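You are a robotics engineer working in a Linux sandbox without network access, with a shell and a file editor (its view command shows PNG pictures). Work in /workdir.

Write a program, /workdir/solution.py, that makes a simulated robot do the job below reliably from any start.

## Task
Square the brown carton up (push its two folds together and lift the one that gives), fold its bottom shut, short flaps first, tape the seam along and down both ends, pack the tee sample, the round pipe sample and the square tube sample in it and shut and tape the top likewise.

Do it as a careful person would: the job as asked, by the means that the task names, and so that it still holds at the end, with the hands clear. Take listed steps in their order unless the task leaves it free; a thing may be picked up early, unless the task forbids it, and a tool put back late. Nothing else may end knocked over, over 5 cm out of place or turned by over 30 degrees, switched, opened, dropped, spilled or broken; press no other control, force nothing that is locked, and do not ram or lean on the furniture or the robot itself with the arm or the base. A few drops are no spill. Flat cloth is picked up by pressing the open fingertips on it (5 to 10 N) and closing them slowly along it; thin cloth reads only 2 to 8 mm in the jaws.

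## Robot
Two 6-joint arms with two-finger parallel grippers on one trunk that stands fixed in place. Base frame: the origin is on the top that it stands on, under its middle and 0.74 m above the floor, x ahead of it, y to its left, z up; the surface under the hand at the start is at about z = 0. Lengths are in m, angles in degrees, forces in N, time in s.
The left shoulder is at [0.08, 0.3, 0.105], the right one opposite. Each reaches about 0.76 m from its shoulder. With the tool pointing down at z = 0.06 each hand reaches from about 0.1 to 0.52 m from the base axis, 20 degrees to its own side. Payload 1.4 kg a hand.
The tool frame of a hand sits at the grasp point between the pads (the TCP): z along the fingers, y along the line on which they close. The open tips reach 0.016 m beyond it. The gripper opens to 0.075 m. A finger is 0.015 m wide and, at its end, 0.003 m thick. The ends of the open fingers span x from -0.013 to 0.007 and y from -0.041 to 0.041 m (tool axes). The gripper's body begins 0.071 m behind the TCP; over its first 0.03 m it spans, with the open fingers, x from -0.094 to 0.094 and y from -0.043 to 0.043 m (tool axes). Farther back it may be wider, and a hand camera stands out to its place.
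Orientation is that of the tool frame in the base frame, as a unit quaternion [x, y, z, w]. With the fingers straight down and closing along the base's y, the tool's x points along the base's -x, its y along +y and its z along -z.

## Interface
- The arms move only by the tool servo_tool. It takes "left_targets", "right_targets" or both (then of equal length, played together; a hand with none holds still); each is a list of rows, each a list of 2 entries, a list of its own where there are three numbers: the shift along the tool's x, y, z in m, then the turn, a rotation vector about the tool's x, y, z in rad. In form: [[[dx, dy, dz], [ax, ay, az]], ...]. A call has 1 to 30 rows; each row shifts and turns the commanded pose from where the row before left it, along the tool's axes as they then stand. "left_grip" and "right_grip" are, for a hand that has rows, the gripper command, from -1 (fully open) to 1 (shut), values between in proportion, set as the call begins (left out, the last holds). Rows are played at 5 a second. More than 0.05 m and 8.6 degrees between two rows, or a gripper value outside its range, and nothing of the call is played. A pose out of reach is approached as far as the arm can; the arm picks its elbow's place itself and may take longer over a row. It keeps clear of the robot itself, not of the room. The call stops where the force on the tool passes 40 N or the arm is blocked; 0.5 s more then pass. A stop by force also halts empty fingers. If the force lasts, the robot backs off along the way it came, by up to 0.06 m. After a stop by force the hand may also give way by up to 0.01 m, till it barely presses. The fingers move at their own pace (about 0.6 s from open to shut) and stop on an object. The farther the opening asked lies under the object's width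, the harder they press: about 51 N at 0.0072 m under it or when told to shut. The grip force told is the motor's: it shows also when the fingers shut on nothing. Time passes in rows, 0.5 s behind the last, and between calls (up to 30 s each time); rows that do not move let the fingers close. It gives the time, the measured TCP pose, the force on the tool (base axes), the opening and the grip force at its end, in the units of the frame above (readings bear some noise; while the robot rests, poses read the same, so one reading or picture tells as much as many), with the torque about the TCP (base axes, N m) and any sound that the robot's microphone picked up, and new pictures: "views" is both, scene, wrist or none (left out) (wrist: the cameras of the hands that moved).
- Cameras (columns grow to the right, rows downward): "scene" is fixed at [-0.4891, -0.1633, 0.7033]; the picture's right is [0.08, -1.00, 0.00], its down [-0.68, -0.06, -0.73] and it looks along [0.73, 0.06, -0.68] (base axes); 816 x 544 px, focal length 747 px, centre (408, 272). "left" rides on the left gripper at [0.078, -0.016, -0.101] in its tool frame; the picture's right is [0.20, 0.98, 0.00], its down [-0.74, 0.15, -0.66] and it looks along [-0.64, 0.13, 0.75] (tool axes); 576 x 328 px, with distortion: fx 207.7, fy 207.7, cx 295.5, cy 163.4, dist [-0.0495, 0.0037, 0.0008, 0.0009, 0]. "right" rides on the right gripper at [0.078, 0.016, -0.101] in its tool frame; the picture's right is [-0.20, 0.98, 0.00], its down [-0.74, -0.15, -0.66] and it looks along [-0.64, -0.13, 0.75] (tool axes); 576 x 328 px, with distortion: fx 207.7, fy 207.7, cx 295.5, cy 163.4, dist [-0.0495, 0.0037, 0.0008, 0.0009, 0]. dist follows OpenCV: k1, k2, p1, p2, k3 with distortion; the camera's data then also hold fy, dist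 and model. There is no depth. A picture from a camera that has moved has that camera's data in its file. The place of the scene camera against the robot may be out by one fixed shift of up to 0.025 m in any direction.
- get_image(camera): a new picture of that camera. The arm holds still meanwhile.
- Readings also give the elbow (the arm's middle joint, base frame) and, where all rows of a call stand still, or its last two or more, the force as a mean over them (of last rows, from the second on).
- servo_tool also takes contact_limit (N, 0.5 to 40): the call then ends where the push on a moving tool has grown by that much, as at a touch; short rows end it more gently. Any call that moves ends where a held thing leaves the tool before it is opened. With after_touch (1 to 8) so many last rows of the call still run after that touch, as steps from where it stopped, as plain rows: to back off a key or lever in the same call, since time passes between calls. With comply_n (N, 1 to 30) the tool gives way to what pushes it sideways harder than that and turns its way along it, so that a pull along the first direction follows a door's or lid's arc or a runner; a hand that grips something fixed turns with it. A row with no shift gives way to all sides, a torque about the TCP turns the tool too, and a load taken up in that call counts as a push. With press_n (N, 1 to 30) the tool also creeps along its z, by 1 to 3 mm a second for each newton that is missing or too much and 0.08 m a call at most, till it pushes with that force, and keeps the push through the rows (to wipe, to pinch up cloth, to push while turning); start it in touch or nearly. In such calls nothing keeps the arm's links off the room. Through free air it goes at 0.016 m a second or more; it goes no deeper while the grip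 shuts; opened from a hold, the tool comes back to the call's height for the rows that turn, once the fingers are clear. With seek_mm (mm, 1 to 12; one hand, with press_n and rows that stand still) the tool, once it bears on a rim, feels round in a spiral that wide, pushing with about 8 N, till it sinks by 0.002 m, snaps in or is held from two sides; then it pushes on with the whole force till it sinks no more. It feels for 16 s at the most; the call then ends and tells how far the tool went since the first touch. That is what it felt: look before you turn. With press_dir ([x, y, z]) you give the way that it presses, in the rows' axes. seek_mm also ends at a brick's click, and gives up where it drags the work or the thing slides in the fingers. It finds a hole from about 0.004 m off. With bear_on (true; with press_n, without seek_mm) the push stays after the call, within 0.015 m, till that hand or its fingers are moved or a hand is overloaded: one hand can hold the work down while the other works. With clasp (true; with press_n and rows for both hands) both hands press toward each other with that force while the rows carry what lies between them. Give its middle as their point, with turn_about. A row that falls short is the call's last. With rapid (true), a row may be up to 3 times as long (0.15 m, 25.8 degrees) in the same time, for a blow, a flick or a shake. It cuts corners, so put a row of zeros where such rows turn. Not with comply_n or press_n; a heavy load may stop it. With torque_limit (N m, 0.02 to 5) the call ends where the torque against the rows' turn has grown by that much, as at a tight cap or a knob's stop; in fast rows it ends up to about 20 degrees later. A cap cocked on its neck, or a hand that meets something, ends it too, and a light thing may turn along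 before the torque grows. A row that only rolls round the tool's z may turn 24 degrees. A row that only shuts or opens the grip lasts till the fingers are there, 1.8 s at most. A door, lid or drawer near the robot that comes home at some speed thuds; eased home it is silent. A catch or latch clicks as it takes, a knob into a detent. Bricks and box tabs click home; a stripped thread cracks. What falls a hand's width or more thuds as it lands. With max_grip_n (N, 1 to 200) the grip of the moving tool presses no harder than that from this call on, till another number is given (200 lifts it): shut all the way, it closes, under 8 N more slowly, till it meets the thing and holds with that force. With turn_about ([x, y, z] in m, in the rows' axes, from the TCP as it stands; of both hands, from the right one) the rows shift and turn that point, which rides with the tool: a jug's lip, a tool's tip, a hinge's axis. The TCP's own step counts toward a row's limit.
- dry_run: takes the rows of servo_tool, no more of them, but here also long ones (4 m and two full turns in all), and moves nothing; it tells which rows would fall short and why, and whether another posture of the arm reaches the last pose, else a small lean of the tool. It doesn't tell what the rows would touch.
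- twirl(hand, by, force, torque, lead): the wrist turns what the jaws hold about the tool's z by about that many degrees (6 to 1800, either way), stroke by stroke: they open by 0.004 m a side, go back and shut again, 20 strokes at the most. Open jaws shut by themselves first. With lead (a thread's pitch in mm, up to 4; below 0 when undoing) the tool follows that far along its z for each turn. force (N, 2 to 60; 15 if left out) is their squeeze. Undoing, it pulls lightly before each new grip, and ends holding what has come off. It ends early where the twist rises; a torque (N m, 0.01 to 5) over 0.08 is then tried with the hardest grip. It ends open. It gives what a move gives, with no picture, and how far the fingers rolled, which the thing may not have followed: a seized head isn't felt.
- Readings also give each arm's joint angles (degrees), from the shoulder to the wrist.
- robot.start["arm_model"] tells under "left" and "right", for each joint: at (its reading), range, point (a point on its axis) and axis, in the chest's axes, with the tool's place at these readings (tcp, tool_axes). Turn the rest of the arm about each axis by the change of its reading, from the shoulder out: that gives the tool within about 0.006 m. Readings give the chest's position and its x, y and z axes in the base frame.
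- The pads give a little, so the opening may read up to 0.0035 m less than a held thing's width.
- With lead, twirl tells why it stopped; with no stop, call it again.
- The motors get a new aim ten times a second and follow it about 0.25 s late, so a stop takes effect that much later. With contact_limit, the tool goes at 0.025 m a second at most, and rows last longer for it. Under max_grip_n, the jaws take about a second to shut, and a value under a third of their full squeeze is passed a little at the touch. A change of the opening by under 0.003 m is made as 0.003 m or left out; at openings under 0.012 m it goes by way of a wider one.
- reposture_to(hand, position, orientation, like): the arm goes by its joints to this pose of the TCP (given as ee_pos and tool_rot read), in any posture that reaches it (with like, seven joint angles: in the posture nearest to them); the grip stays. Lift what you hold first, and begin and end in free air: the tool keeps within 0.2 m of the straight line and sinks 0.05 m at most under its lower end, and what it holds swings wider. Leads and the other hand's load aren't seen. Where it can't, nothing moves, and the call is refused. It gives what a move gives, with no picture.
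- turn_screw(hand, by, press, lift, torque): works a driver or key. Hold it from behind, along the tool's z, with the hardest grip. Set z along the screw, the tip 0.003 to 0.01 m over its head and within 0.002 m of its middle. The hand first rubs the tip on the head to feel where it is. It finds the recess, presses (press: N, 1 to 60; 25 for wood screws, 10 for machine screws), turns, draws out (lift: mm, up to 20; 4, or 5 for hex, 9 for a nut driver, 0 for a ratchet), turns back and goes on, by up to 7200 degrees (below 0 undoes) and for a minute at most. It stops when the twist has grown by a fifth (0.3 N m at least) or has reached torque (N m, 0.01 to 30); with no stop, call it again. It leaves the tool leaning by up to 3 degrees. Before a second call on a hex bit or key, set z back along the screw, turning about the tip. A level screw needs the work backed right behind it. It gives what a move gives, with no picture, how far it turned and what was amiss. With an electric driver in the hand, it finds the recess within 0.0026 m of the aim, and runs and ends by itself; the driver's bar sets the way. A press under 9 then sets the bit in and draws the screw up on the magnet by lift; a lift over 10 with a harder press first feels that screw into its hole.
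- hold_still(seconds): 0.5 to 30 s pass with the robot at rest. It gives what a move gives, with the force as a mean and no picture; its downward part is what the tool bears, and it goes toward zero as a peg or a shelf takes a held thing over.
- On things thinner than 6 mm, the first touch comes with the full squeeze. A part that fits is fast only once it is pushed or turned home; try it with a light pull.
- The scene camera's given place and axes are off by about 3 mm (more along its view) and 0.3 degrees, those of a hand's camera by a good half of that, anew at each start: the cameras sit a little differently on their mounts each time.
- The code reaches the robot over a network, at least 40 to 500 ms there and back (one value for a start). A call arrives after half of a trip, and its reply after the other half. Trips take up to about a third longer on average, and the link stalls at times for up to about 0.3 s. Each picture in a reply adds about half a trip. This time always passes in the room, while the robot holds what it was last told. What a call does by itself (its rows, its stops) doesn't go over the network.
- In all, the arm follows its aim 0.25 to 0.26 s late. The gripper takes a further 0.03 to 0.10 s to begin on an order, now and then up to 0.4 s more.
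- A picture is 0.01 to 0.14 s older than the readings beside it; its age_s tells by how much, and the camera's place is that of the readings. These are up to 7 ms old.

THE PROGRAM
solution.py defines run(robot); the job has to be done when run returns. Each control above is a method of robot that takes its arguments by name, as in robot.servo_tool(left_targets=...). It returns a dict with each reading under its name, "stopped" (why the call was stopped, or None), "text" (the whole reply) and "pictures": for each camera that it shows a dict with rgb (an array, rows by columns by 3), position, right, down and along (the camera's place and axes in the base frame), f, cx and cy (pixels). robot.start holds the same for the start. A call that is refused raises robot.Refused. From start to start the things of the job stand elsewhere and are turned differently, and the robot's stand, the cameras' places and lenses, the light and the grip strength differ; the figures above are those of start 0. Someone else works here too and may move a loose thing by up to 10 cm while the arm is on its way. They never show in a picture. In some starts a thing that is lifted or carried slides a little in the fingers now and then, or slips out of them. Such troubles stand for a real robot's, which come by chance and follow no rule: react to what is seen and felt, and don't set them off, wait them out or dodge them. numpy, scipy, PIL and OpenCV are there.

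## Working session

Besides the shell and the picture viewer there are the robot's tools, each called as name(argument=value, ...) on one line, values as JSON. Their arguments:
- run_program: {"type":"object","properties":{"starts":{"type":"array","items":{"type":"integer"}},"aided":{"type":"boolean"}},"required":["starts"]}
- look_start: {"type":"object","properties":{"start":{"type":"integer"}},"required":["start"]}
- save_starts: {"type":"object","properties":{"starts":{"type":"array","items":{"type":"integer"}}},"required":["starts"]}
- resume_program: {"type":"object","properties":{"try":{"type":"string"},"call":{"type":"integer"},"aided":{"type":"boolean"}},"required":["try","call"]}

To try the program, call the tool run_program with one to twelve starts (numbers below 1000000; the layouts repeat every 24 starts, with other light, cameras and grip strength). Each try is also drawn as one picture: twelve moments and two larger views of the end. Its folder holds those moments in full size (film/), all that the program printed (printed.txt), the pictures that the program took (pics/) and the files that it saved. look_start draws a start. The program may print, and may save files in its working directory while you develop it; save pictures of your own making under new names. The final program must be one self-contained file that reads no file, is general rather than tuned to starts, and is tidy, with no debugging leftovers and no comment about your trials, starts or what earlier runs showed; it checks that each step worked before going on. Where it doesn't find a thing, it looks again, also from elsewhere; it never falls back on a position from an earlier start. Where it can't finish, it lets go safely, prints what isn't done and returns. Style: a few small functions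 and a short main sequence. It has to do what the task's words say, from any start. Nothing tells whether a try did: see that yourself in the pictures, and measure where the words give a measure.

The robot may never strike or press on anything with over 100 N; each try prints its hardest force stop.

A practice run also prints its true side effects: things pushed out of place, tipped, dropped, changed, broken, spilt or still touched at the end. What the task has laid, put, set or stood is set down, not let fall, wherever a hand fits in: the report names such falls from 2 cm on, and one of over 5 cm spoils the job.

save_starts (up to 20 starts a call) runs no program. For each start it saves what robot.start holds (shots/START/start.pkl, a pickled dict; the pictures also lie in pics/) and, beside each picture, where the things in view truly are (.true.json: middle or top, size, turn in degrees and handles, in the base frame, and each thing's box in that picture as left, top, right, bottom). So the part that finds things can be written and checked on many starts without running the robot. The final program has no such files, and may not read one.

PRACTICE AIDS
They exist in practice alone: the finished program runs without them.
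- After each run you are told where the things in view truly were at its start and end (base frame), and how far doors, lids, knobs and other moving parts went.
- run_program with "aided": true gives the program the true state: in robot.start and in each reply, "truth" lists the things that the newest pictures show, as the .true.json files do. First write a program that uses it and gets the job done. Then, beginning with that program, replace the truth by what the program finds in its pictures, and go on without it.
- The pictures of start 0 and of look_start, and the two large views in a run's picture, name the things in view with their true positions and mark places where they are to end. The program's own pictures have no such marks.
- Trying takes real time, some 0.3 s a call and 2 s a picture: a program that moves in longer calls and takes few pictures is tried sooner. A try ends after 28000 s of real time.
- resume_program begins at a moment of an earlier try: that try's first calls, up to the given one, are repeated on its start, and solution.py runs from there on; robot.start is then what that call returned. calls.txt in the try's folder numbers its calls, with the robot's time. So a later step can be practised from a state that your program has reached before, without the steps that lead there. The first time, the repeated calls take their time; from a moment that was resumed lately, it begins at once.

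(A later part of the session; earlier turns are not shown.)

```bash
cd /workdir && cat src/b_see.py src/d_things.py
```

```text
# ---------------------------------------------------------------- seeing

BENCH, CARD, ORANGE, RED, GREEN, PLAIN = range(6)

# How far the readings may be off: for each arm its joints, its foot and its camera, then the scene camera's pose.
DOUBT = V(*[.6, .7, 1.1, 3, 2.2, 3, .002, .002, .005, .002, .002, .003] * 2, .013, .013, .013, .3, .3, .3)
SLOT = {L: 0, R: 12, 'scene': 24}


def white_balance(picture):
    """Gains that give the bench its usual blue, and how much of the bench the picture shows."""
    r, g, b = np.log(cv2.GaussianBlur(np.float32(picture['rgb']), (0, 0), 1.5) + 6).reshape(-1, 3).T
    bench = (r - b < min(np.percentile(r - b, 6) + .15, -.1)) & (r - b > -.75)
    if bench.mean() < .02:
        return 0, np.ones(3)
    return bench.mean(), np.exp(V(-.2 - np.median((r - g)[bench]), 0, .17 - np.median((b - g)[bench])))


class View:
    """A picture, sorted into colours, with what of the robot stands in it."""

    def __init__(self, name, picture, tint, hand=None, joints=None):
        self.name, self.lens, self.hand, self.joints = name, picture, hand, joints
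        axes = np.stack([picture[k] for k in ('right', 'down', 'along')], 1)
        self.read = self.pose = T(picture['position'], Rotation.from_matrix(axes).as_matrix())
        self.rgb = np.float32(picture['rgb'] * tint)
        r, g, b = np.log(cv2.GaussianBlur(self.rgb, (0, 0), .8) + 6).transpose(2, 0, 1)
        self.colour = np.select([np.minimum(g - r, g - b) > .25, r - b < -.19, r - g > .7, r - b > .9, r - b > .27],
                                [GREEN, BENCH, RED, ORANGE, CARD], PLAIN).astype(np.uint8)
        self.robot = np.full(r.shape, 9, np.float32)

    def camera(self, fix):
        """Where the camera truly is, if the readings are off by fix."""
        own = fix[SLOT[self.name]:]
        if self.name == 'scene':
            return shift(self.read, own[:3]) @ T(axes=rot(rad(own[3:6])))
        hand = shift(fk(self.name, self.joints + own[:6]), BUILT[self.name] + own[6:9] - BASE[self.name])
        return hand @ inv(self.hand) @ self.read @ T(own[9:12])

    def mask(self, balls, gap):
        """Notes how far off the robot is in each pixel; a hand's own fingers count as 0."""
        eye, A = self.pose[:3, 3], rad(np.arange(0, 360, 30))
        for *centre, radius in sorted(balls.tolist(), key=lambda ball: -norm(ball[:3] - eye)):
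            if xf(inv(self.pose), centre)[2] > radius:
                ring = xf(T(centre, frame(centre - eye, self.pose[:3, 0])), V(np.cos(A), np.sin(A), 0) * radius)
                cv2.fillConvexPoly(self.robot, np.int32(self.pixels(ring)), norm(centre - eye) - radius / 2)
        for part in hand_hulls(gap) if self.name in BASE else ():
            corners = cv2.convexHull(np.int32(self.pixels(xf(self.hand, part), self.read)))
            cv2.polylines(cv2.fillConvexPoly(self.robot, corners, 0), [corners], True, 0, 9)

    def pixels(self, P, pose=None):
        P, lens = xf(inv(self.pose if pose is None else pose), P), self.lens
        x, y = np.moveaxis(np.clip(P[..., :2] / np.maximum(P[..., 2:], 1e-4), -2.2, 2.2), -1, 0)
        k1, k2, p1, p2, k3 = lens.get('dist', np.zeros(5))
        s = x * x + y * y
        k = 1 + s * (k1 + s * (k2 + s * k3))
        x, y = x * k + 2 * p1 * x * y + p2 * (s + 2 * x * x), y * k + p1 * (s + 2 * y * y) + 2 * p2 * x * y
        return np.stack([lens['f'] * x + lens['cx'] - .5, lens.get('fy', lens['f']) * y + lens['cy'] - .5], -1)

    def at(self, image, uv, beyond=0):
        u, v = np.moveaxis(np.int32(np.round(uv)), -1, 0)
        within = (u >= 0) & (u < image.shape[1]) & (v >= 0) & (v < image.shape[0])
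        return np.where(within, image[v * within, u * within], beyond)

    def hidden(self, P):
        """Which points lie outside the picture or behind the robot."""
        return self.at(self.robot, self.pixels(P)) < norm(P - self.pose[:3, 3], axis=-1)


def hand_hulls(gap):
    g = gap / 2
    finger = np.array([(.007, g, .016), (-.003, g + .003, .016), (.007, g + .008, -.008), (.007, g, -.07),
                       (.007, g + .028, -.05), (-.06, g + .028, -.055), (-.06, g, -.055), (-.06, g + .028, -.08)])
    return finger, finger * (1, -1, 1), grid((-.09, -.005), (-.044, .044), (-.068, -.11))


class Shape:
    """A prism of one colour, with points along its edges."""

    def __init__(self, outline, z0, z1, colour, step):
        A, self.colour = np.array(outline, float), colour
        B = np.roll(A, -1, 0)
        out = (B - A)[:, ::-1] * (1, -1) / norm(B - A, axis=1)[:, None]
        self.normals = np.vstack([np.c_[out, np.zeros(len(A))], Z, -Z])
        self.offsets = np.r_[(out * A).sum(1), z1, -z0]
        edges = [(V(*a, z), V(*b, z)) for a, b in zip(A, B) for z in (z0, z1)] + [(V(*a, z0), V(*a, z1)) for a in A]
        marks = [(a + (b - a) * (i + .5) / n, unit(b - a))
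                 for a, b in edges for n in [round(norm(b - a) / step + .1)] for i in range(n)]
        self.points, self.ways = np.swapaxes(marks, 0, 1)

    def depth(self, M, eye, rays):
        """After what part of their length the rays enter the shape at the pose M."""
        room = self.offsets - self.normals @ xf(inv(M), eye)
        slope = rays @ M[:3, :3] @ self.normals.T + 1e-12
        enter = np.where(slope < 0, room / slope, 0).max(-1)
        return np.where(enter < np.where(slope > 0, room / slope, np.inf).min(-1), enter, np.inf)


def block(lo, hi, colour, step=.012):
    return Shape([lo[:2], (hi[0], lo[1]), hi[:2], (lo[0], hi[1])], lo[2], hi[2], colour, step)


def drum(x, y, radius, z0, z1, colour, sides=24):
    A = rad(np.arange(sides) * 360 / sides)
    return Shape(np.c_[x + radius * np.cos(A), y + radius * np.sin(A)], z0, z1, colour, 7 * radius / sides)


def marks(shapes, poses):
    return np.concatenate([xf(M, s.points) for s, M in zip(shapes, np.moveaxis(poses, -3, 0))], -2)


def cast(shapes, poses, eye, P):
    """Colour of the first shape on the way from the eye through each point (-1: none), and how far off it is."""
    depth = np.array([s.depth(M, eye, P - eye) for s, M in zip(shapes, poses)])
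    first = depth.min(0)
    return np.where(first < np.inf, V(*[s.colour for s in shapes])[depth.argmin(0)], -1), first


def outline(view, shapes, poses):
    """The marks that lie on a visible border of colours: numbers, inner colours and outward ways in the picture."""
    P, eye = marks(shapes, poses), view.pose[:3, 3]
    ways = np.concatenate([s.ways @ M[:3, :3].T for s, M in zip(shapes, poses)])
    mine = np.concatenate([[s.colour] * len(s.points) for s in shapes])
    side = np.cross(P - eye, ways)
    side *= (norm(P - eye, axis=1) / view.lens['f'] / (norm(side, axis=1) + 1e-9))[:, None]
    colour, depth = cast(shapes, poses, eye, P + V(-3, -.2, .2, 3)[:, None, None] * side)
    same, here = colour == mine, abs(depth - 1) < .008 / norm(P - eye, axis=1)
    sign = (same[0] & same[1] & here[1] & ~same[2] & ~same[3]) * 1 - (same[3] & same[2] & here[2] & ~same[1] & ~same[0])
    keep = np.flatnonzero(sign)
    keep = keep[~view.hidden(P[keep])]
    uv = view.pixels(P[keep])
    along = view.pixels(P[keep] + ways[keep] * 1e-3) - uv
    out = along[:, ::-1] * (1, -1) / (norm(along, axis=1)[:, None] + 1e-9)
    out *= np.sign(((view.pixels(P[keep] + side[keep] * sign[keep, None]) - uv) * out).sum(1))[:, None]
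    return keep, mine[keep], uv, out


def borders(view, uv, out, mine, reach):
    """How far along the outward ways the colours end, and where they clearly do."""
    t = np.arange(-reach - 5, reach + 6)
    spots = uv[:, None] + t[:, None] * out[:, None]
    inside = (view.at(view.colour, spots, 99) == mine[:, None]) * 1.
    inside[view.at(view.robot, spots) == 0] = .5
    step = sum(np.roll(inside, k, 1) - np.roll(inside, -k, 1) for k in (1, 2, 3, 4))[:, 5:-5]
    i = (step - abs(t[5:-5]) / reach).argmax(1)
    spots = np.float32(uv[:, None] + (t[5 + i, None] + np.arange(-3, 4))[..., None] * out[:, None])
    rgb = cv2.remap(view.rgb, spots, None, cv2.INTER_LINEAR)
    rgb = rgb - .7 * rgb.mean(-1, keepdims=True)
    drop = (rgb[:, 0] - rgb[:, -1])[:, None]
    share = np.clip(((rgb - rgb[:, -1:]) * drop).sum(-1) / ((drop * drop).sum(-1) + 1), 0, 1)
    return t[5 + i] + share.sum(1) - 3.2, step.max(1) >= 3


def refine(views, shapes, place, x, spread, slack=.02):
    """Fits the numbers x, known to within their spread (a covariance), to the outlines in the views.

    place(x) gives the poses of the shapes and of the cameras. Gives x, its spread and the share of outline met."""
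    prior, start, x = inv(spread), x, x.copy()
    for stage in np.geomspace(slack, .0015, int(3 * np.log(slack / .0015))):
        poses, cameras = place(x)
        found = []
        for view, view.pose in zip(views, cameras):
            keep, mine, uv, out = outline(view, shapes, poses)
            if len(keep):
                reach = int(4 + stage * view.lens['f'] / norm(poses[0][:3, 3] - view.pose[:3, 3]))
                off, clear = borders(view, uv, out, mine, reach)
                found.append((view, keep, out, (uv * out).sum(1) + off, clear, reach))
        if not found:
            return start, spread, 0

        def misses(x):
            poses, cameras = place(x)
            P = marks(shapes, poses)
            return np.concatenate([(view.pixels(P[keep], cameras[views.index(view)]) * out).sum(1) - seen
                                   for view, keep, out, seen, _, _ in found])

        clear = np.concatenate([f[4] for f in found])
        width = np.concatenate([np.full(len(f[1]), f[5] / 2 - .8) for f in found])
        miss, steps = misses(x), np.sqrt(np.diag(spread)) * 1e-3
        J = np.array([(misses(x + d) - miss) / d.max() for d in np.diag(steps)]).T
        change = np.zeros(len(x))
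        for _ in range(6):
            weight = clear / (1 + ((miss + J @ change) / width) ** 2) ** 2 / 4
            known = J.T @ (J * weight[:, None]) + prior
            change = -np.linalg.solve(known, J.T @ (weight * miss) + prior @ (x - start))
        x += change
    return x, inv(known), (clear & (abs(miss + J @ change) < 2)).sum() / (len(miss) + 10)


def suit(views, probes, poses):
    """How well the colours in the views suit a thing at each of the poses. A probe is points and a score per colour."""
    total = np.zeros(len(poses))
    for view in views:
        for points, scores in probes:
            P = xf(poses, points)
            uv = view.pixels(P)
            free = view.at(view.robot, uv) > norm(P - view.pose[:3, 3], axis=-1)
            total += (V(*scores)[view.at(view.colour, uv)] * free).mean(1)
    return total


# ---------------------------------------------------------------- the things

LONG, SHORT, FLAP, WALL = .11, .075, .075, .004     # half sides within the carton, a flap's length, the card
HINGE = V(.0465, .0505, .0465, .0505)               # from the middle of the walls to the hinge of each flap


class Thing:
    """Something on the bench at x (place, turn and what else may vary), with shapes, their poses and colour probes.

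    A probe is a set of points with a score each for bench, card, orange, red, green and plain."""
    spread, parts = V(.02, .02, 8), T()[None]

    def __init__(self, *x):
        self.x = V(*x)

    @property
    def pose(self):
        return flat(*self.x[:3])

    def poses(self, x):
        return np.broadcast_to(flat(*x) @ self.parts, (len(self.shapes), 4, 4))

    def solids(self, x):
        return [solid(M, s.normals, s.offsets) for s, M in zip(self.shapes, self.poses(x))]


class Leaflet(Thing):
    name, parts = 'leaflet', T([(0, -.0965, 0), (0, 0, 0)], rx(V(-26.8, 0)))
    shapes = [block((-.21, 0, 0), (.21, .001, .297), PLAIN, .02),
              block((-.21, -.096, 0), (.21, .096, .001), PLAIN, .02)]
    probes = [(xf(parts[0], grid(np.linspace(-.2, .2, 9), [0], np.linspace(.008, .285, 7))), (-2, .5, .5, 0, -1, .5)),
              (xf(parts[0], grid([-.15, -.05, .05, .15], [0], [.05, .07, .17, .19])), (-1, .8, .8, 0, -1, -.4)),
              (xf(parts[0], grid(np.linspace(-.2, .2, 9), [0], [.008])), (-1, -.5, -1, -1, -1, .4)),
              (grid(np.linspace(-.24, .24, 11), [-.112], [0]), (.7, .3, 0, 0, 0, -.7)),
              (grid([-.235, .235], [-.1, -.08], [0]), (.5, .2, 0, 0, 0, -.5))]

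    def solids(self, x):
        return [solid(flat(*x), [X, -X, Z, (0, -.893, .451), (0, .977, .214), -Y], [.21, .21, .266, .087, .094, .097])]


class Gun(Thing):
    name = 'tape gun'
    shapes = [drum(.038, .01, .053, .005, .053, ORANGE), drum(.038, .01, .037, .005, .055, RED),
              block((-.153, -.028, .015), (-.028, -.006, .043), RED, .008)]
    probes = [(grid(np.linspace(-.145, -.04, 8), [-.017], [.035]), (-.5, -.5, 0, 1, -.5, -.3)),
              (grid([.02, .056], [-.008, .028], [.055]), (-.3, -.3, 0, .6, -.3, -.2)),
              (rz(np.arange(0, 360, 45))[:, :, 0] * .045 + (.038, .01, .052), (-.4, 0, .6, 0, -.4, -.2))]

    balls = np.array([(.141, -.05, .029, .028), (.093, -.021, .029, .03), (.038, .01, .029, .058)]
                     + [(x, -.017, .029, .022) for x in (-.04, -.075, -.11, -.14)])
    width, opening, weight = .022, .06, 4.5

    def solids(self, x):
        return [box(flat(*x), (-.154, -.03, 0), (0, 0, .045)), box(flat(*x), (-.02, -.063, 0), (.154, .063, .058))]

    def grasp(self, along=0, head=0, pitch=90, roll=0):
        return T(V(-.062 + along, -.018, .023), pointing(175 + head, pitch, roll))


class Carton(Thing):
    """x goes on with the angle of its walls and those of its upper flaps. It lies as long as its height is 0."""
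    name, height, lower = 'carton', 0, np.zeros(4)
    spread = V(.02, .02, 8, 6, 2, 2, 2, 2)
    shapes = ([block((0, -w, -h), (WALL, w, h), CARD) for w, h in zip((SHORT, LONG) * 2, HINGE)]
              + [block((-WALL / 2, WALL - w, 0), (WALL / 2, w - WALL, FLAP), CARD) for w in (SHORT, LONG) * 4])

    def but(self, pose=None, angle=None, upper=None, **others):
        """A guess at the carton after a change."""
        guess = copy(self)
        guess.x = np.r_[self.x[:3] if pose is None else (*pose[:2, 3], yaw_of(pose)),
                        self.x[3] if angle is None else angle, self.x[4:] if upper is None else upper]
        vars(guess).update(others)
        return guess

    def poses(self, x):
        """Poses of the walls (facing +x, +y, -x, -y), their upper flaps and their lower flaps."""
        side = rz(-x[3])[:, 0] * SHORT
        middle = T(Z * self.height) if self.height else T(ry(-x[3])[:, 0] * SHORT + Z * WALL, rx(-90))
        walls = flat(*x[:3]) @ middle @ T([X * LONG, -side, -X * LONG, side], rz(V(90 - x[3], 90, 270 - x[3], 270)))
        return np.concatenate([walls] + [walls @ T(axes=rx(a)) @ T(V(WALL / 2, 0, HINGE), ry(-bent))
                                         for a, bent in ((0, x[4:]), (180, self.lower))])

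    @property
    def probes(self):
        P = marks(self.shapes, self.poses(np.r_[0, 0, 0, self.x[3:]]))
        middle, half = (P.max(0) + P.min(0)) / 2, (P.max(0) - P.min(0)) / 2
        rim = grid(*[np.linspace(-1, 1, 7)] * 2, [0])
        return [(middle + (P[::len(P) // 70] - middle) * .9, (-1.5, 1, 1, 0, -.5, -.5)),
                (rim[abs(rim).max(1) == 1] * (half + .012) + middle * (1, 1, 0), (.3, -.3, 0, 0, 0, 0))]


class Sample(Thing):
    """A grey piece of metal; half is half its size, and width is what the jaws hold of it."""
    spread, weight = V(.015, .015, 15), 1

    @property
    def probes(self):
        ring = grid(*[np.linspace(-1, 1, 5)] * 2, [0])
        P = marks(self.shapes, self.poses(np.zeros(3)))
        return [(P[::3] * .8 + Z * .003, (-1, -1, -1, -1, -1, 1)),
                (ring[abs(ring).max(1) == 1] * (self.half + .007), (.5, 0, 0, 0, 0, -.5))]

    @property
    def balls(self):
        return V(V(-1, 0, 1) * (self.half[0] - self.half[1]), 0, self.half[2], self.half[1] + .004)

    def solids(self, x):
        return [box(flat(*x), self.half * (-1, -1, 0), self.half * (1, 1, 2))]

    def grasp(self, along=0, head=0, pitch=90, roll=0):
        return T(V(along, 0, self.half[2] + .007), pointing(head, pitch, roll))


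class Tee(Sample):
    name, half, width, opening = 'tee sample', V(.04, .024, .018), .005, .045
    shapes = [block((-.04, -.024, 0), (.04, .024, .005), PLAIN, .006),
              block((-.04, -.0025, 0), (.04, .0025, .036), PLAIN, .006)]


class Pipe(Sample):
    name, half, width, opening = 'round pipe sample', V(.024, .024, .019), .048, .075
    shapes = [drum(0, 0, .024, 0, .038, PLAIN)]


class Tube(Sample):
    name, half, width, opening = 'square tube sample', V(.045, .015, .015), .03, .065
    shapes = [block((-.045, -.015, 0), (.045, .015, .03), PLAIN, .006)]


def locate(b, thing, views, x, slack):
    """Fits the thing's numbers and the robot's misreadings together; gives the share of outline met first."""
    n = len(x)
    x, spread, share = refine(views, thing.shapes, lambda x: (thing.poses(x[:n]), [v.camera(x[n:]) for v in views]),
                              np.r_[x, b.fix], block_diag(np.diag(thing.spread ** 2), b.doubt), slack)
    return share, x[:n], x[n:], spread[n:, n:]


def seek(b, thing, views, span, slack):
    """The best fit for the thing within the span around where it was last."""
    fit = locate(b, thing, views, thing.x, slack)
    if fit[0] > .7:
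        return fit
    b.align(views)
    span, step, probes = V(*span), np.minimum(V(*span) / 4, (.025, .025, 12)), thing.probes
    x = optimise(lambda *x: suit(views, probes, flat(*x)), thing.x[:3], span, step, int(np.prod(1 + 2 * span / step)))
    return max(fit, locate(b, thing, views, np.r_[x, thing.x[3:]], slack), key=lambda fit: fit[0])


def note(b, thing):
    b.solids[thing.name] = thing.solids(thing.x)


def find(b, guesses, views, span=(.13, .13, 30), slack=.02, least=.3):
    """Gives that guess at a thing which the views bear out best, and notes where it is. None if they show none."""
    (share, x, fix, doubt), thing = max(((seek(b, g, views, span, slack), g) for g in guesses), key=lambda f: f[0][0])
    if share < least:
        return None
    thing.x, thing.share = x, share
    note(b, thing)
    if share > .7 and not any(b.push.values()):
        b.correct(fix, doubt)
    return thing
```

```bash
cd /workdir && cat src/e_survey.py src/f_handle.py
```

```text
# ---------------------------------------------------------------- getting to know the bench

CELLS = grid(np.arange(-.2, 1, .005), np.arange(-1, .6, .005), [0]).reshape(-1, 240, 3)


class Job(Bot):
    """The robot together with what it knows of the things."""

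    def __init__(self, robot):
        super().__init__(robot)
        self.leaflet, self.gun = Leaflet(.45, -.05, -60), Gun(.35, -.4, 0)
        self.carton, self.samples = Carton(.2, -.1, -70, 2, 0, 0, 0, 0), {}
        self.first, self.held = self.joints(L), None     # held: a thing and its pose in the right hand
        self.bare = np.zeros(CELLS.shape[:2], bool)      # the cells that were seen as bare bench


def glance(b, h, target, slant=.6, distance=.3, roll=0):
    """A picture of the target, from above and from the arm's own side."""
    b.peer(h, target, unit((target - BASE[h]) * (1, 1, 0)) * slant - Z, distance, roll)
    return b.look(h)


def chart(b, views):
    """Notes where the bench is bare, and takes its far edge behind the leaflet for a wall."""
    b.align(views)
    b.bare = np.any([(v.at(v.colour, v.pixels(CELLS)) == BENCH) & ~v.hidden(CELLS) for v in views], 0)
    broad = cv2.morphologyEx(np.uint8(b.bare), cv2.MORPH_OPEN, np.ones((9, 9))) > 0
    if broad.sum() > 400:
        normals = rz(b.leaflet.x[2] + np.arange(-25, 26))[:, :, 1]
        far = np.percentile(CELLS[broad] @ normals.T, 99.8, axis=0)
        i = np.argmin(far - normals @ b.leaflet.pose[:3, 3])
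        P, r, _, _ = b.balls(L, b.first)
        hull = ConvexHull(CELLS[broad, :2]).equations
        b.bench = solid(T(), np.c_[hull[:, :2], 0 * hull[:, 2]], -hull[:, 2])
        b.solids['wall'] = [solid(T(), [-normals[i]], [-max(far[i] - .03, (P @ normals[i] + r).max() + .002)])]


def covered(view, things):
    """The pixels in which these things stand."""
    image = np.zeros(view.colour.shape, np.uint8)
    for thing in things:
        for shape, M in zip(thing.shapes, thing.poses(thing.x)):
            corners = cv2.convexHull(np.int32(view.pixels(xf(M, shape.points))))
            cv2.polylines(cv2.fillConvexPoly(image, corners, 1), [corners], True, 1, 7)
    return image > 0


def small_things(b, views):
    """Places where something as large as a sample stands on the open bench and belongs to nothing known."""
    P = CELLS + Z * .018
    seen = np.array([~v.hidden(P) & ~v.at(covered(v, (b.leaflet, b.gun, b.carton)), v.pixels(P), True) for v in views])
    full = seen & [v.at(v.colour, v.pixels(P)) != BENCH for v in views]
    known = outside(CELLS[..., None, :] + Z * .002, .008, b.obstacles(['clutter', 'others', 'wall'])) < 0
    known |= np.min(list(off_stand(CELLS, .05).values()), 0) < 0
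    ring = np.float32(abs(norm(grid(*[np.arange(-14, 15)] * 2), axis=1) - 12.5) < 2).reshape(29, 29)
    rough = cv2.filter2D(np.float32(~b.bare & ~known), -1, ring / ring.sum())
    score = cv2.blur(np.float32(full.sum(0) / (seen.sum(0) + .5) * ~known), (7, 7)) - 2 * rough
    score[known | (norm(CELLS - BASE[R], axis=-1) > .9) | (cv2.blur(np.float32(b.bare), (9, 9)) > .95)] = 0
    places = []
    while score.max() > .3 and len(places) < 8:
        places.append(CELLS.reshape(-1, 3)[score.argmax()])
        score[norm(CELLS - places[-1], axis=-1) < .065] = 0
    return places


def identify(b, p, views):
    """Notes the thing at p as the sample that it looks like, if any."""
    kinds = [kind(*p[:2], 0) for kind in (Tee, Pipe, Tube)]
    for kind in kinds:
        kind.share, kind.x, _, _ = seek(b, kind, views, (.04, .04, 90), .006)
    sample = max(kinds, key=lambda kind: kind.share)
    if sample.share > max(.5, getattr(b.samples.get(sample.name), 'share', 0)):
        b.samples[sample.name] = sample
        note(b, sample)


def find_samples(b, views):
    """Looks closely at each small thing on the bench, till the three samples are known."""
    tried = []
    for spot in ((.6, -.25), (.45, -.55), (.65, -.45), (.35, -.15), (.25, -.6)):
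        with suppress(Blocked):
            views = views + glance(b, R, V(*spot, 0), .5)
        chart(b, views)
        for p in small_things(b, views):
            if len(b.samples) < 3 and all(norm(p - q) > .03 for q in tried):
                tried.append(p)
                with suppress(Blocked):
                    identify(b, p, glance(b, R, p, .5, .22) + views[-1:])
        if len(b.samples) == 3:
            break
    b.solids['others'] = [box(T(p), (-.03, -.03, 0), (.03, .03, .03)) for p in small_things(b, views)
                          if outside(p[None] + Z * .002, .05, b.obstacles(['clutter'])) > 0]


def survey(b):
    """Finds the things, and from their pictures learns how far the robot's readings are off."""
    views = [b.view(*item) for item in b.robot.start['pictures'].items()]
    find(b, [b.leaflet], views, (.3, .45, 90), .03)
    chart(b, views)
    b.solids.update(clutter=[solid(T(), [Z], [.06])], leaflet=Thing.solids(b.leaflet, b.leaflet.x))
    for h in BASE:
        b.travel(h, fk(h, np.r_[b.joints(h)[0], -22, 88, 75, 0, 0]))
    b.solids['clutter'] += [(N, d + .015) for N, d in b.leaflet.solids(b.leaflet.x)]
    views += glance(b, L, V(.2, 0, 0)) + glance(b, R, V(.3, -.25, 0), .2) + b.look('scene')
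    find(b, [b.carton], views, (.3, .35, 90), .1)
    find(b, [b.leaflet], views, (.1, .1, 20), .03)
    middle = xf(b.carton.pose, X * .075)
    for slant, roll in ((.8, -70), (.5, 70)):
        views += glance(b, L, middle, slant, .3, roll) + glance(b, R, middle + X * .08, slant - .3, .3, roll)
    views += glance(b, R, V(.4, -.5, 0))
    find(b, [b.carton], views[6:], (.3, .35, 90), .04)
    find(b, [b.gun], views, (.35, .4, 180))
    find(b, [b.leaflet], views[3:], (.1, .1, 20))
    find_samples(b, views)
    del b.solids['clutter']
    missing = {kind.name for kind in (Carton, Gun, Tee, Pipe, Tube)} - set(b.solids)
    if missing:
        raise Trouble('not found: ' + ', '.join(sorted(missing)))


# ---------------------------------------------------------------- handling things

REST = {L: V(-75, -35, 95, 60, 0, 0), R: V(-45, -35, 95, 60, 0, 0)}


def jaws(gap):
    return 1 - gap / .0375


def withdraw(b, h):
    b.travel(h, fk(h, REST[h]))


def bring(b, goals, gaps=()):
    """Takes the hands to their goals one after the other, the second first out of the way if need be."""
    for i, (h, goal) in enumerate(goals.items()):
        idle = not i and not b.push[OTHER[h]]
        grip = jaws(gaps[h]) if h in gaps else None
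        if idle and b.room(h, ik(h, goal)[0], list(b.solids), tips=.03) < min(.015, b.fit(h, [goal], ['arm'], None)):
            withdraw(b, OTHER[h])
        try:
            b.travel(h, goal, grip)
        except Blocked:
            if not idle:
                raise
            withdraw(b, OTHER[h])
            b.travel(h, goal, grip)


def see(b, *guesses, least=.6):
    """Finds a thing anew and gives the guess that fits. Where the cameras don't show it, they look from elsewhere."""
    thing, views = guesses[0], b.look()
    middle = xf(thing.pose, Z * (.1 if thing.name == 'carton' else .02))
    for h, slant, roll in ((R, .6, 0), (L, .7, 0), (R, 1, 70), (L, 1, -70), (R, .3, -70), (None, 0, 0)):
        found = find(b, guesses, views, least=least if h else .4)
        if found:
            return found
        if h and not b.push[h] and norm(middle - BASE[h]) < .85:
            with suppress(Blocked):
                views += glance(b, h, middle, slant, .3, roll) + b.look('scene')
    raise Trouble(f'the {thing.name} is not to be seen')


def approach(b, thing, plan, gaps):
    """Brings the hands to the poses of plan(), and does so anew if the thing has been moved meanwhile."""
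    for _ in range(4):
        before = thing.pose
        bring(b, plan(), gaps)
        there = dict(b.goal)
        if not find(b, [thing], b.look(), least=.5):
            see(b, thing)
        moved = [dist(thing.pose, before)[0]] + [dist(b.goal[h], there[h])[0] for h in BASE]
        if max(moved) < .012 and dist(thing.pose, before)[1] < (6 if thing.name != Pipe.name else 360):
            return
    raise Trouble(f'the {thing.name} does not stay put')


def movable(b):
    """The names of what can be got out of the way."""
    return 'carton', 'tape gun', 'arm', 'others', *b.samples


def clearance(b, P, skip=()):
    """How far the points of a thing stay from the robot's stand and from other things."""
    return np.min([g.min(-1) for g in off_stand(P, .012).values()] + [outside(P, 0, b.obstacles(skip))], 0)


def backed(M, by=.03):
    """The tool pose from which to go to M."""
    return shift(M, (Z - M[..., :3, 2]) * by)


def best_grasp(b, thing):
    """Place along the thing, head, pitch and roll for the right hand, as upright as its reach allows."""
    if thing is b.gun:
        return V(0, 0, 90, 0)

    def room(*x):
        M = thing.pose @ thing.grasp(*x)
        return b.fit(R, [M, backed(M)], (thing.name, 'arm'), thing.opening)

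    if thing.name == Pipe.name:
        thing.x[2] = deg(np.arctan2(*(thing.pose[:3, 3] - BASE[R])[1::-1]))
    span = (thing.half[0] - .0239, 15 + 45 * (thing.name == Pipe.name), 45, 10)
    return max((choose(room, (0, head, 90, 0), span, .015) for head in (0, 180)), key=lambda x: room(*x))


def pick(b, thing, grasp=None, width=None):
    """Takes the thing with the right hand; grasp is the tool's pose on it."""
    def plan():
        x[:] = best_grasp(b, thing)
        M = thing.pose @ (thing.grasp(*x) if grasp is None else grasp())
        return {R: backed(M)}

    x = np.zeros(4)
    approach(b, thing, plan, {R: thing.opening})
    above = plan()[R]
    M = backed(above, -.03)
    b.move(R, lerp(M, above, .6))
    b.settle(R)
    b.move(R, M, .01)
    b.settle(R)
    b.grip(R, 1)
    if abs(b.gap(R) + .001 - (width or thing.width)) > .004:
        raise Trouble(f'the {thing.name} was missed')
    b.held = thing, inv(thing.grasp(x[0], 180 * round(x[1] / 180), x[2])) if grasp is None else inv(M) @ thing.pose
    b.load[R] = np.c_[xf(b.held[1], thing.balls[:, :3]), thing.balls[:, 3]]
    b.push[R] = [weight(b)]
    del b.solids[thing.name]
    b.move(R, above, .012)


def weight(b):
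    thing, hold = b.held
    return Z * thing.weight, xf(hold, thing.balls[:4, :3].mean(0) * .6)


def put(b, pose, over=.05, opening=None):
    """Sets what the right hand holds down at the pose."""
    thing, hold = b.held
    M = pose @ inv(hold)
    bring(b, {R: shift(M, Z * over)})
    b.move(R, shift(M, Z * .02), .02)
    b.settle(R)
    b.move(R, shift(M, Z * .008), .006)
    b.relax(R)
    b.move(R, shift(b.touch(R, M), Z * -.001))
    release(b, opening or thing.opening)
    b.move(R, backed(b.goal[R], over / 2), .015)


def release(b, opening):
    thing, hold = b.held
    pose = b.pose(R) @ hold
    thing.x = V(*pose[:2, 3], yaw_of(pose))
    b.held, b.load[R] = None, np.zeros((0, 4))
    note(b, thing)
    b.grip(R, jaws(opening))


def free_spot(b, thing, hold, usual, span, zone):
    """A pose on the open bench and outside the zone, near the usual one, where the right hand can set the thing."""
    def room(x, y, yaw):
        pose = flat(x, y, yaw)
        P, r, M = xf(pose, thing.balls[:, :3]), thing.balls[:, 3], pose @ inv(hold)
        inland = (b.bench[1] - P[..., :4, :] @ b.bench[0].T).min((-1, -2)) - .04
        return np.min([inland, outside(P, r, b.obstacles([thing.name])) - .015,
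                       outside(P, r, zone) + .02, b.fit(R, [M, shift(M, Z * .05)], (thing.name, 'arm'), .06)], 0)

    x = choose(room, usual, span, .015)
    print('spot', thing.name, I(x * MM), round(float(room(*x)), 3))
    return flat(*x)


def set_aside(b, thing, zone):
    """Moves the thing out of the zone, if it lies there."""
    if outside(xf(thing.pose, thing.balls[:, :3]), thing.balls[:, 3], zone) < -.008:
        pick(b, thing)
        put(b, free_spot(b, thing, b.held[1], thing.x, (.35, .35, 45), zone))
        see(b, thing, least=.5)
```

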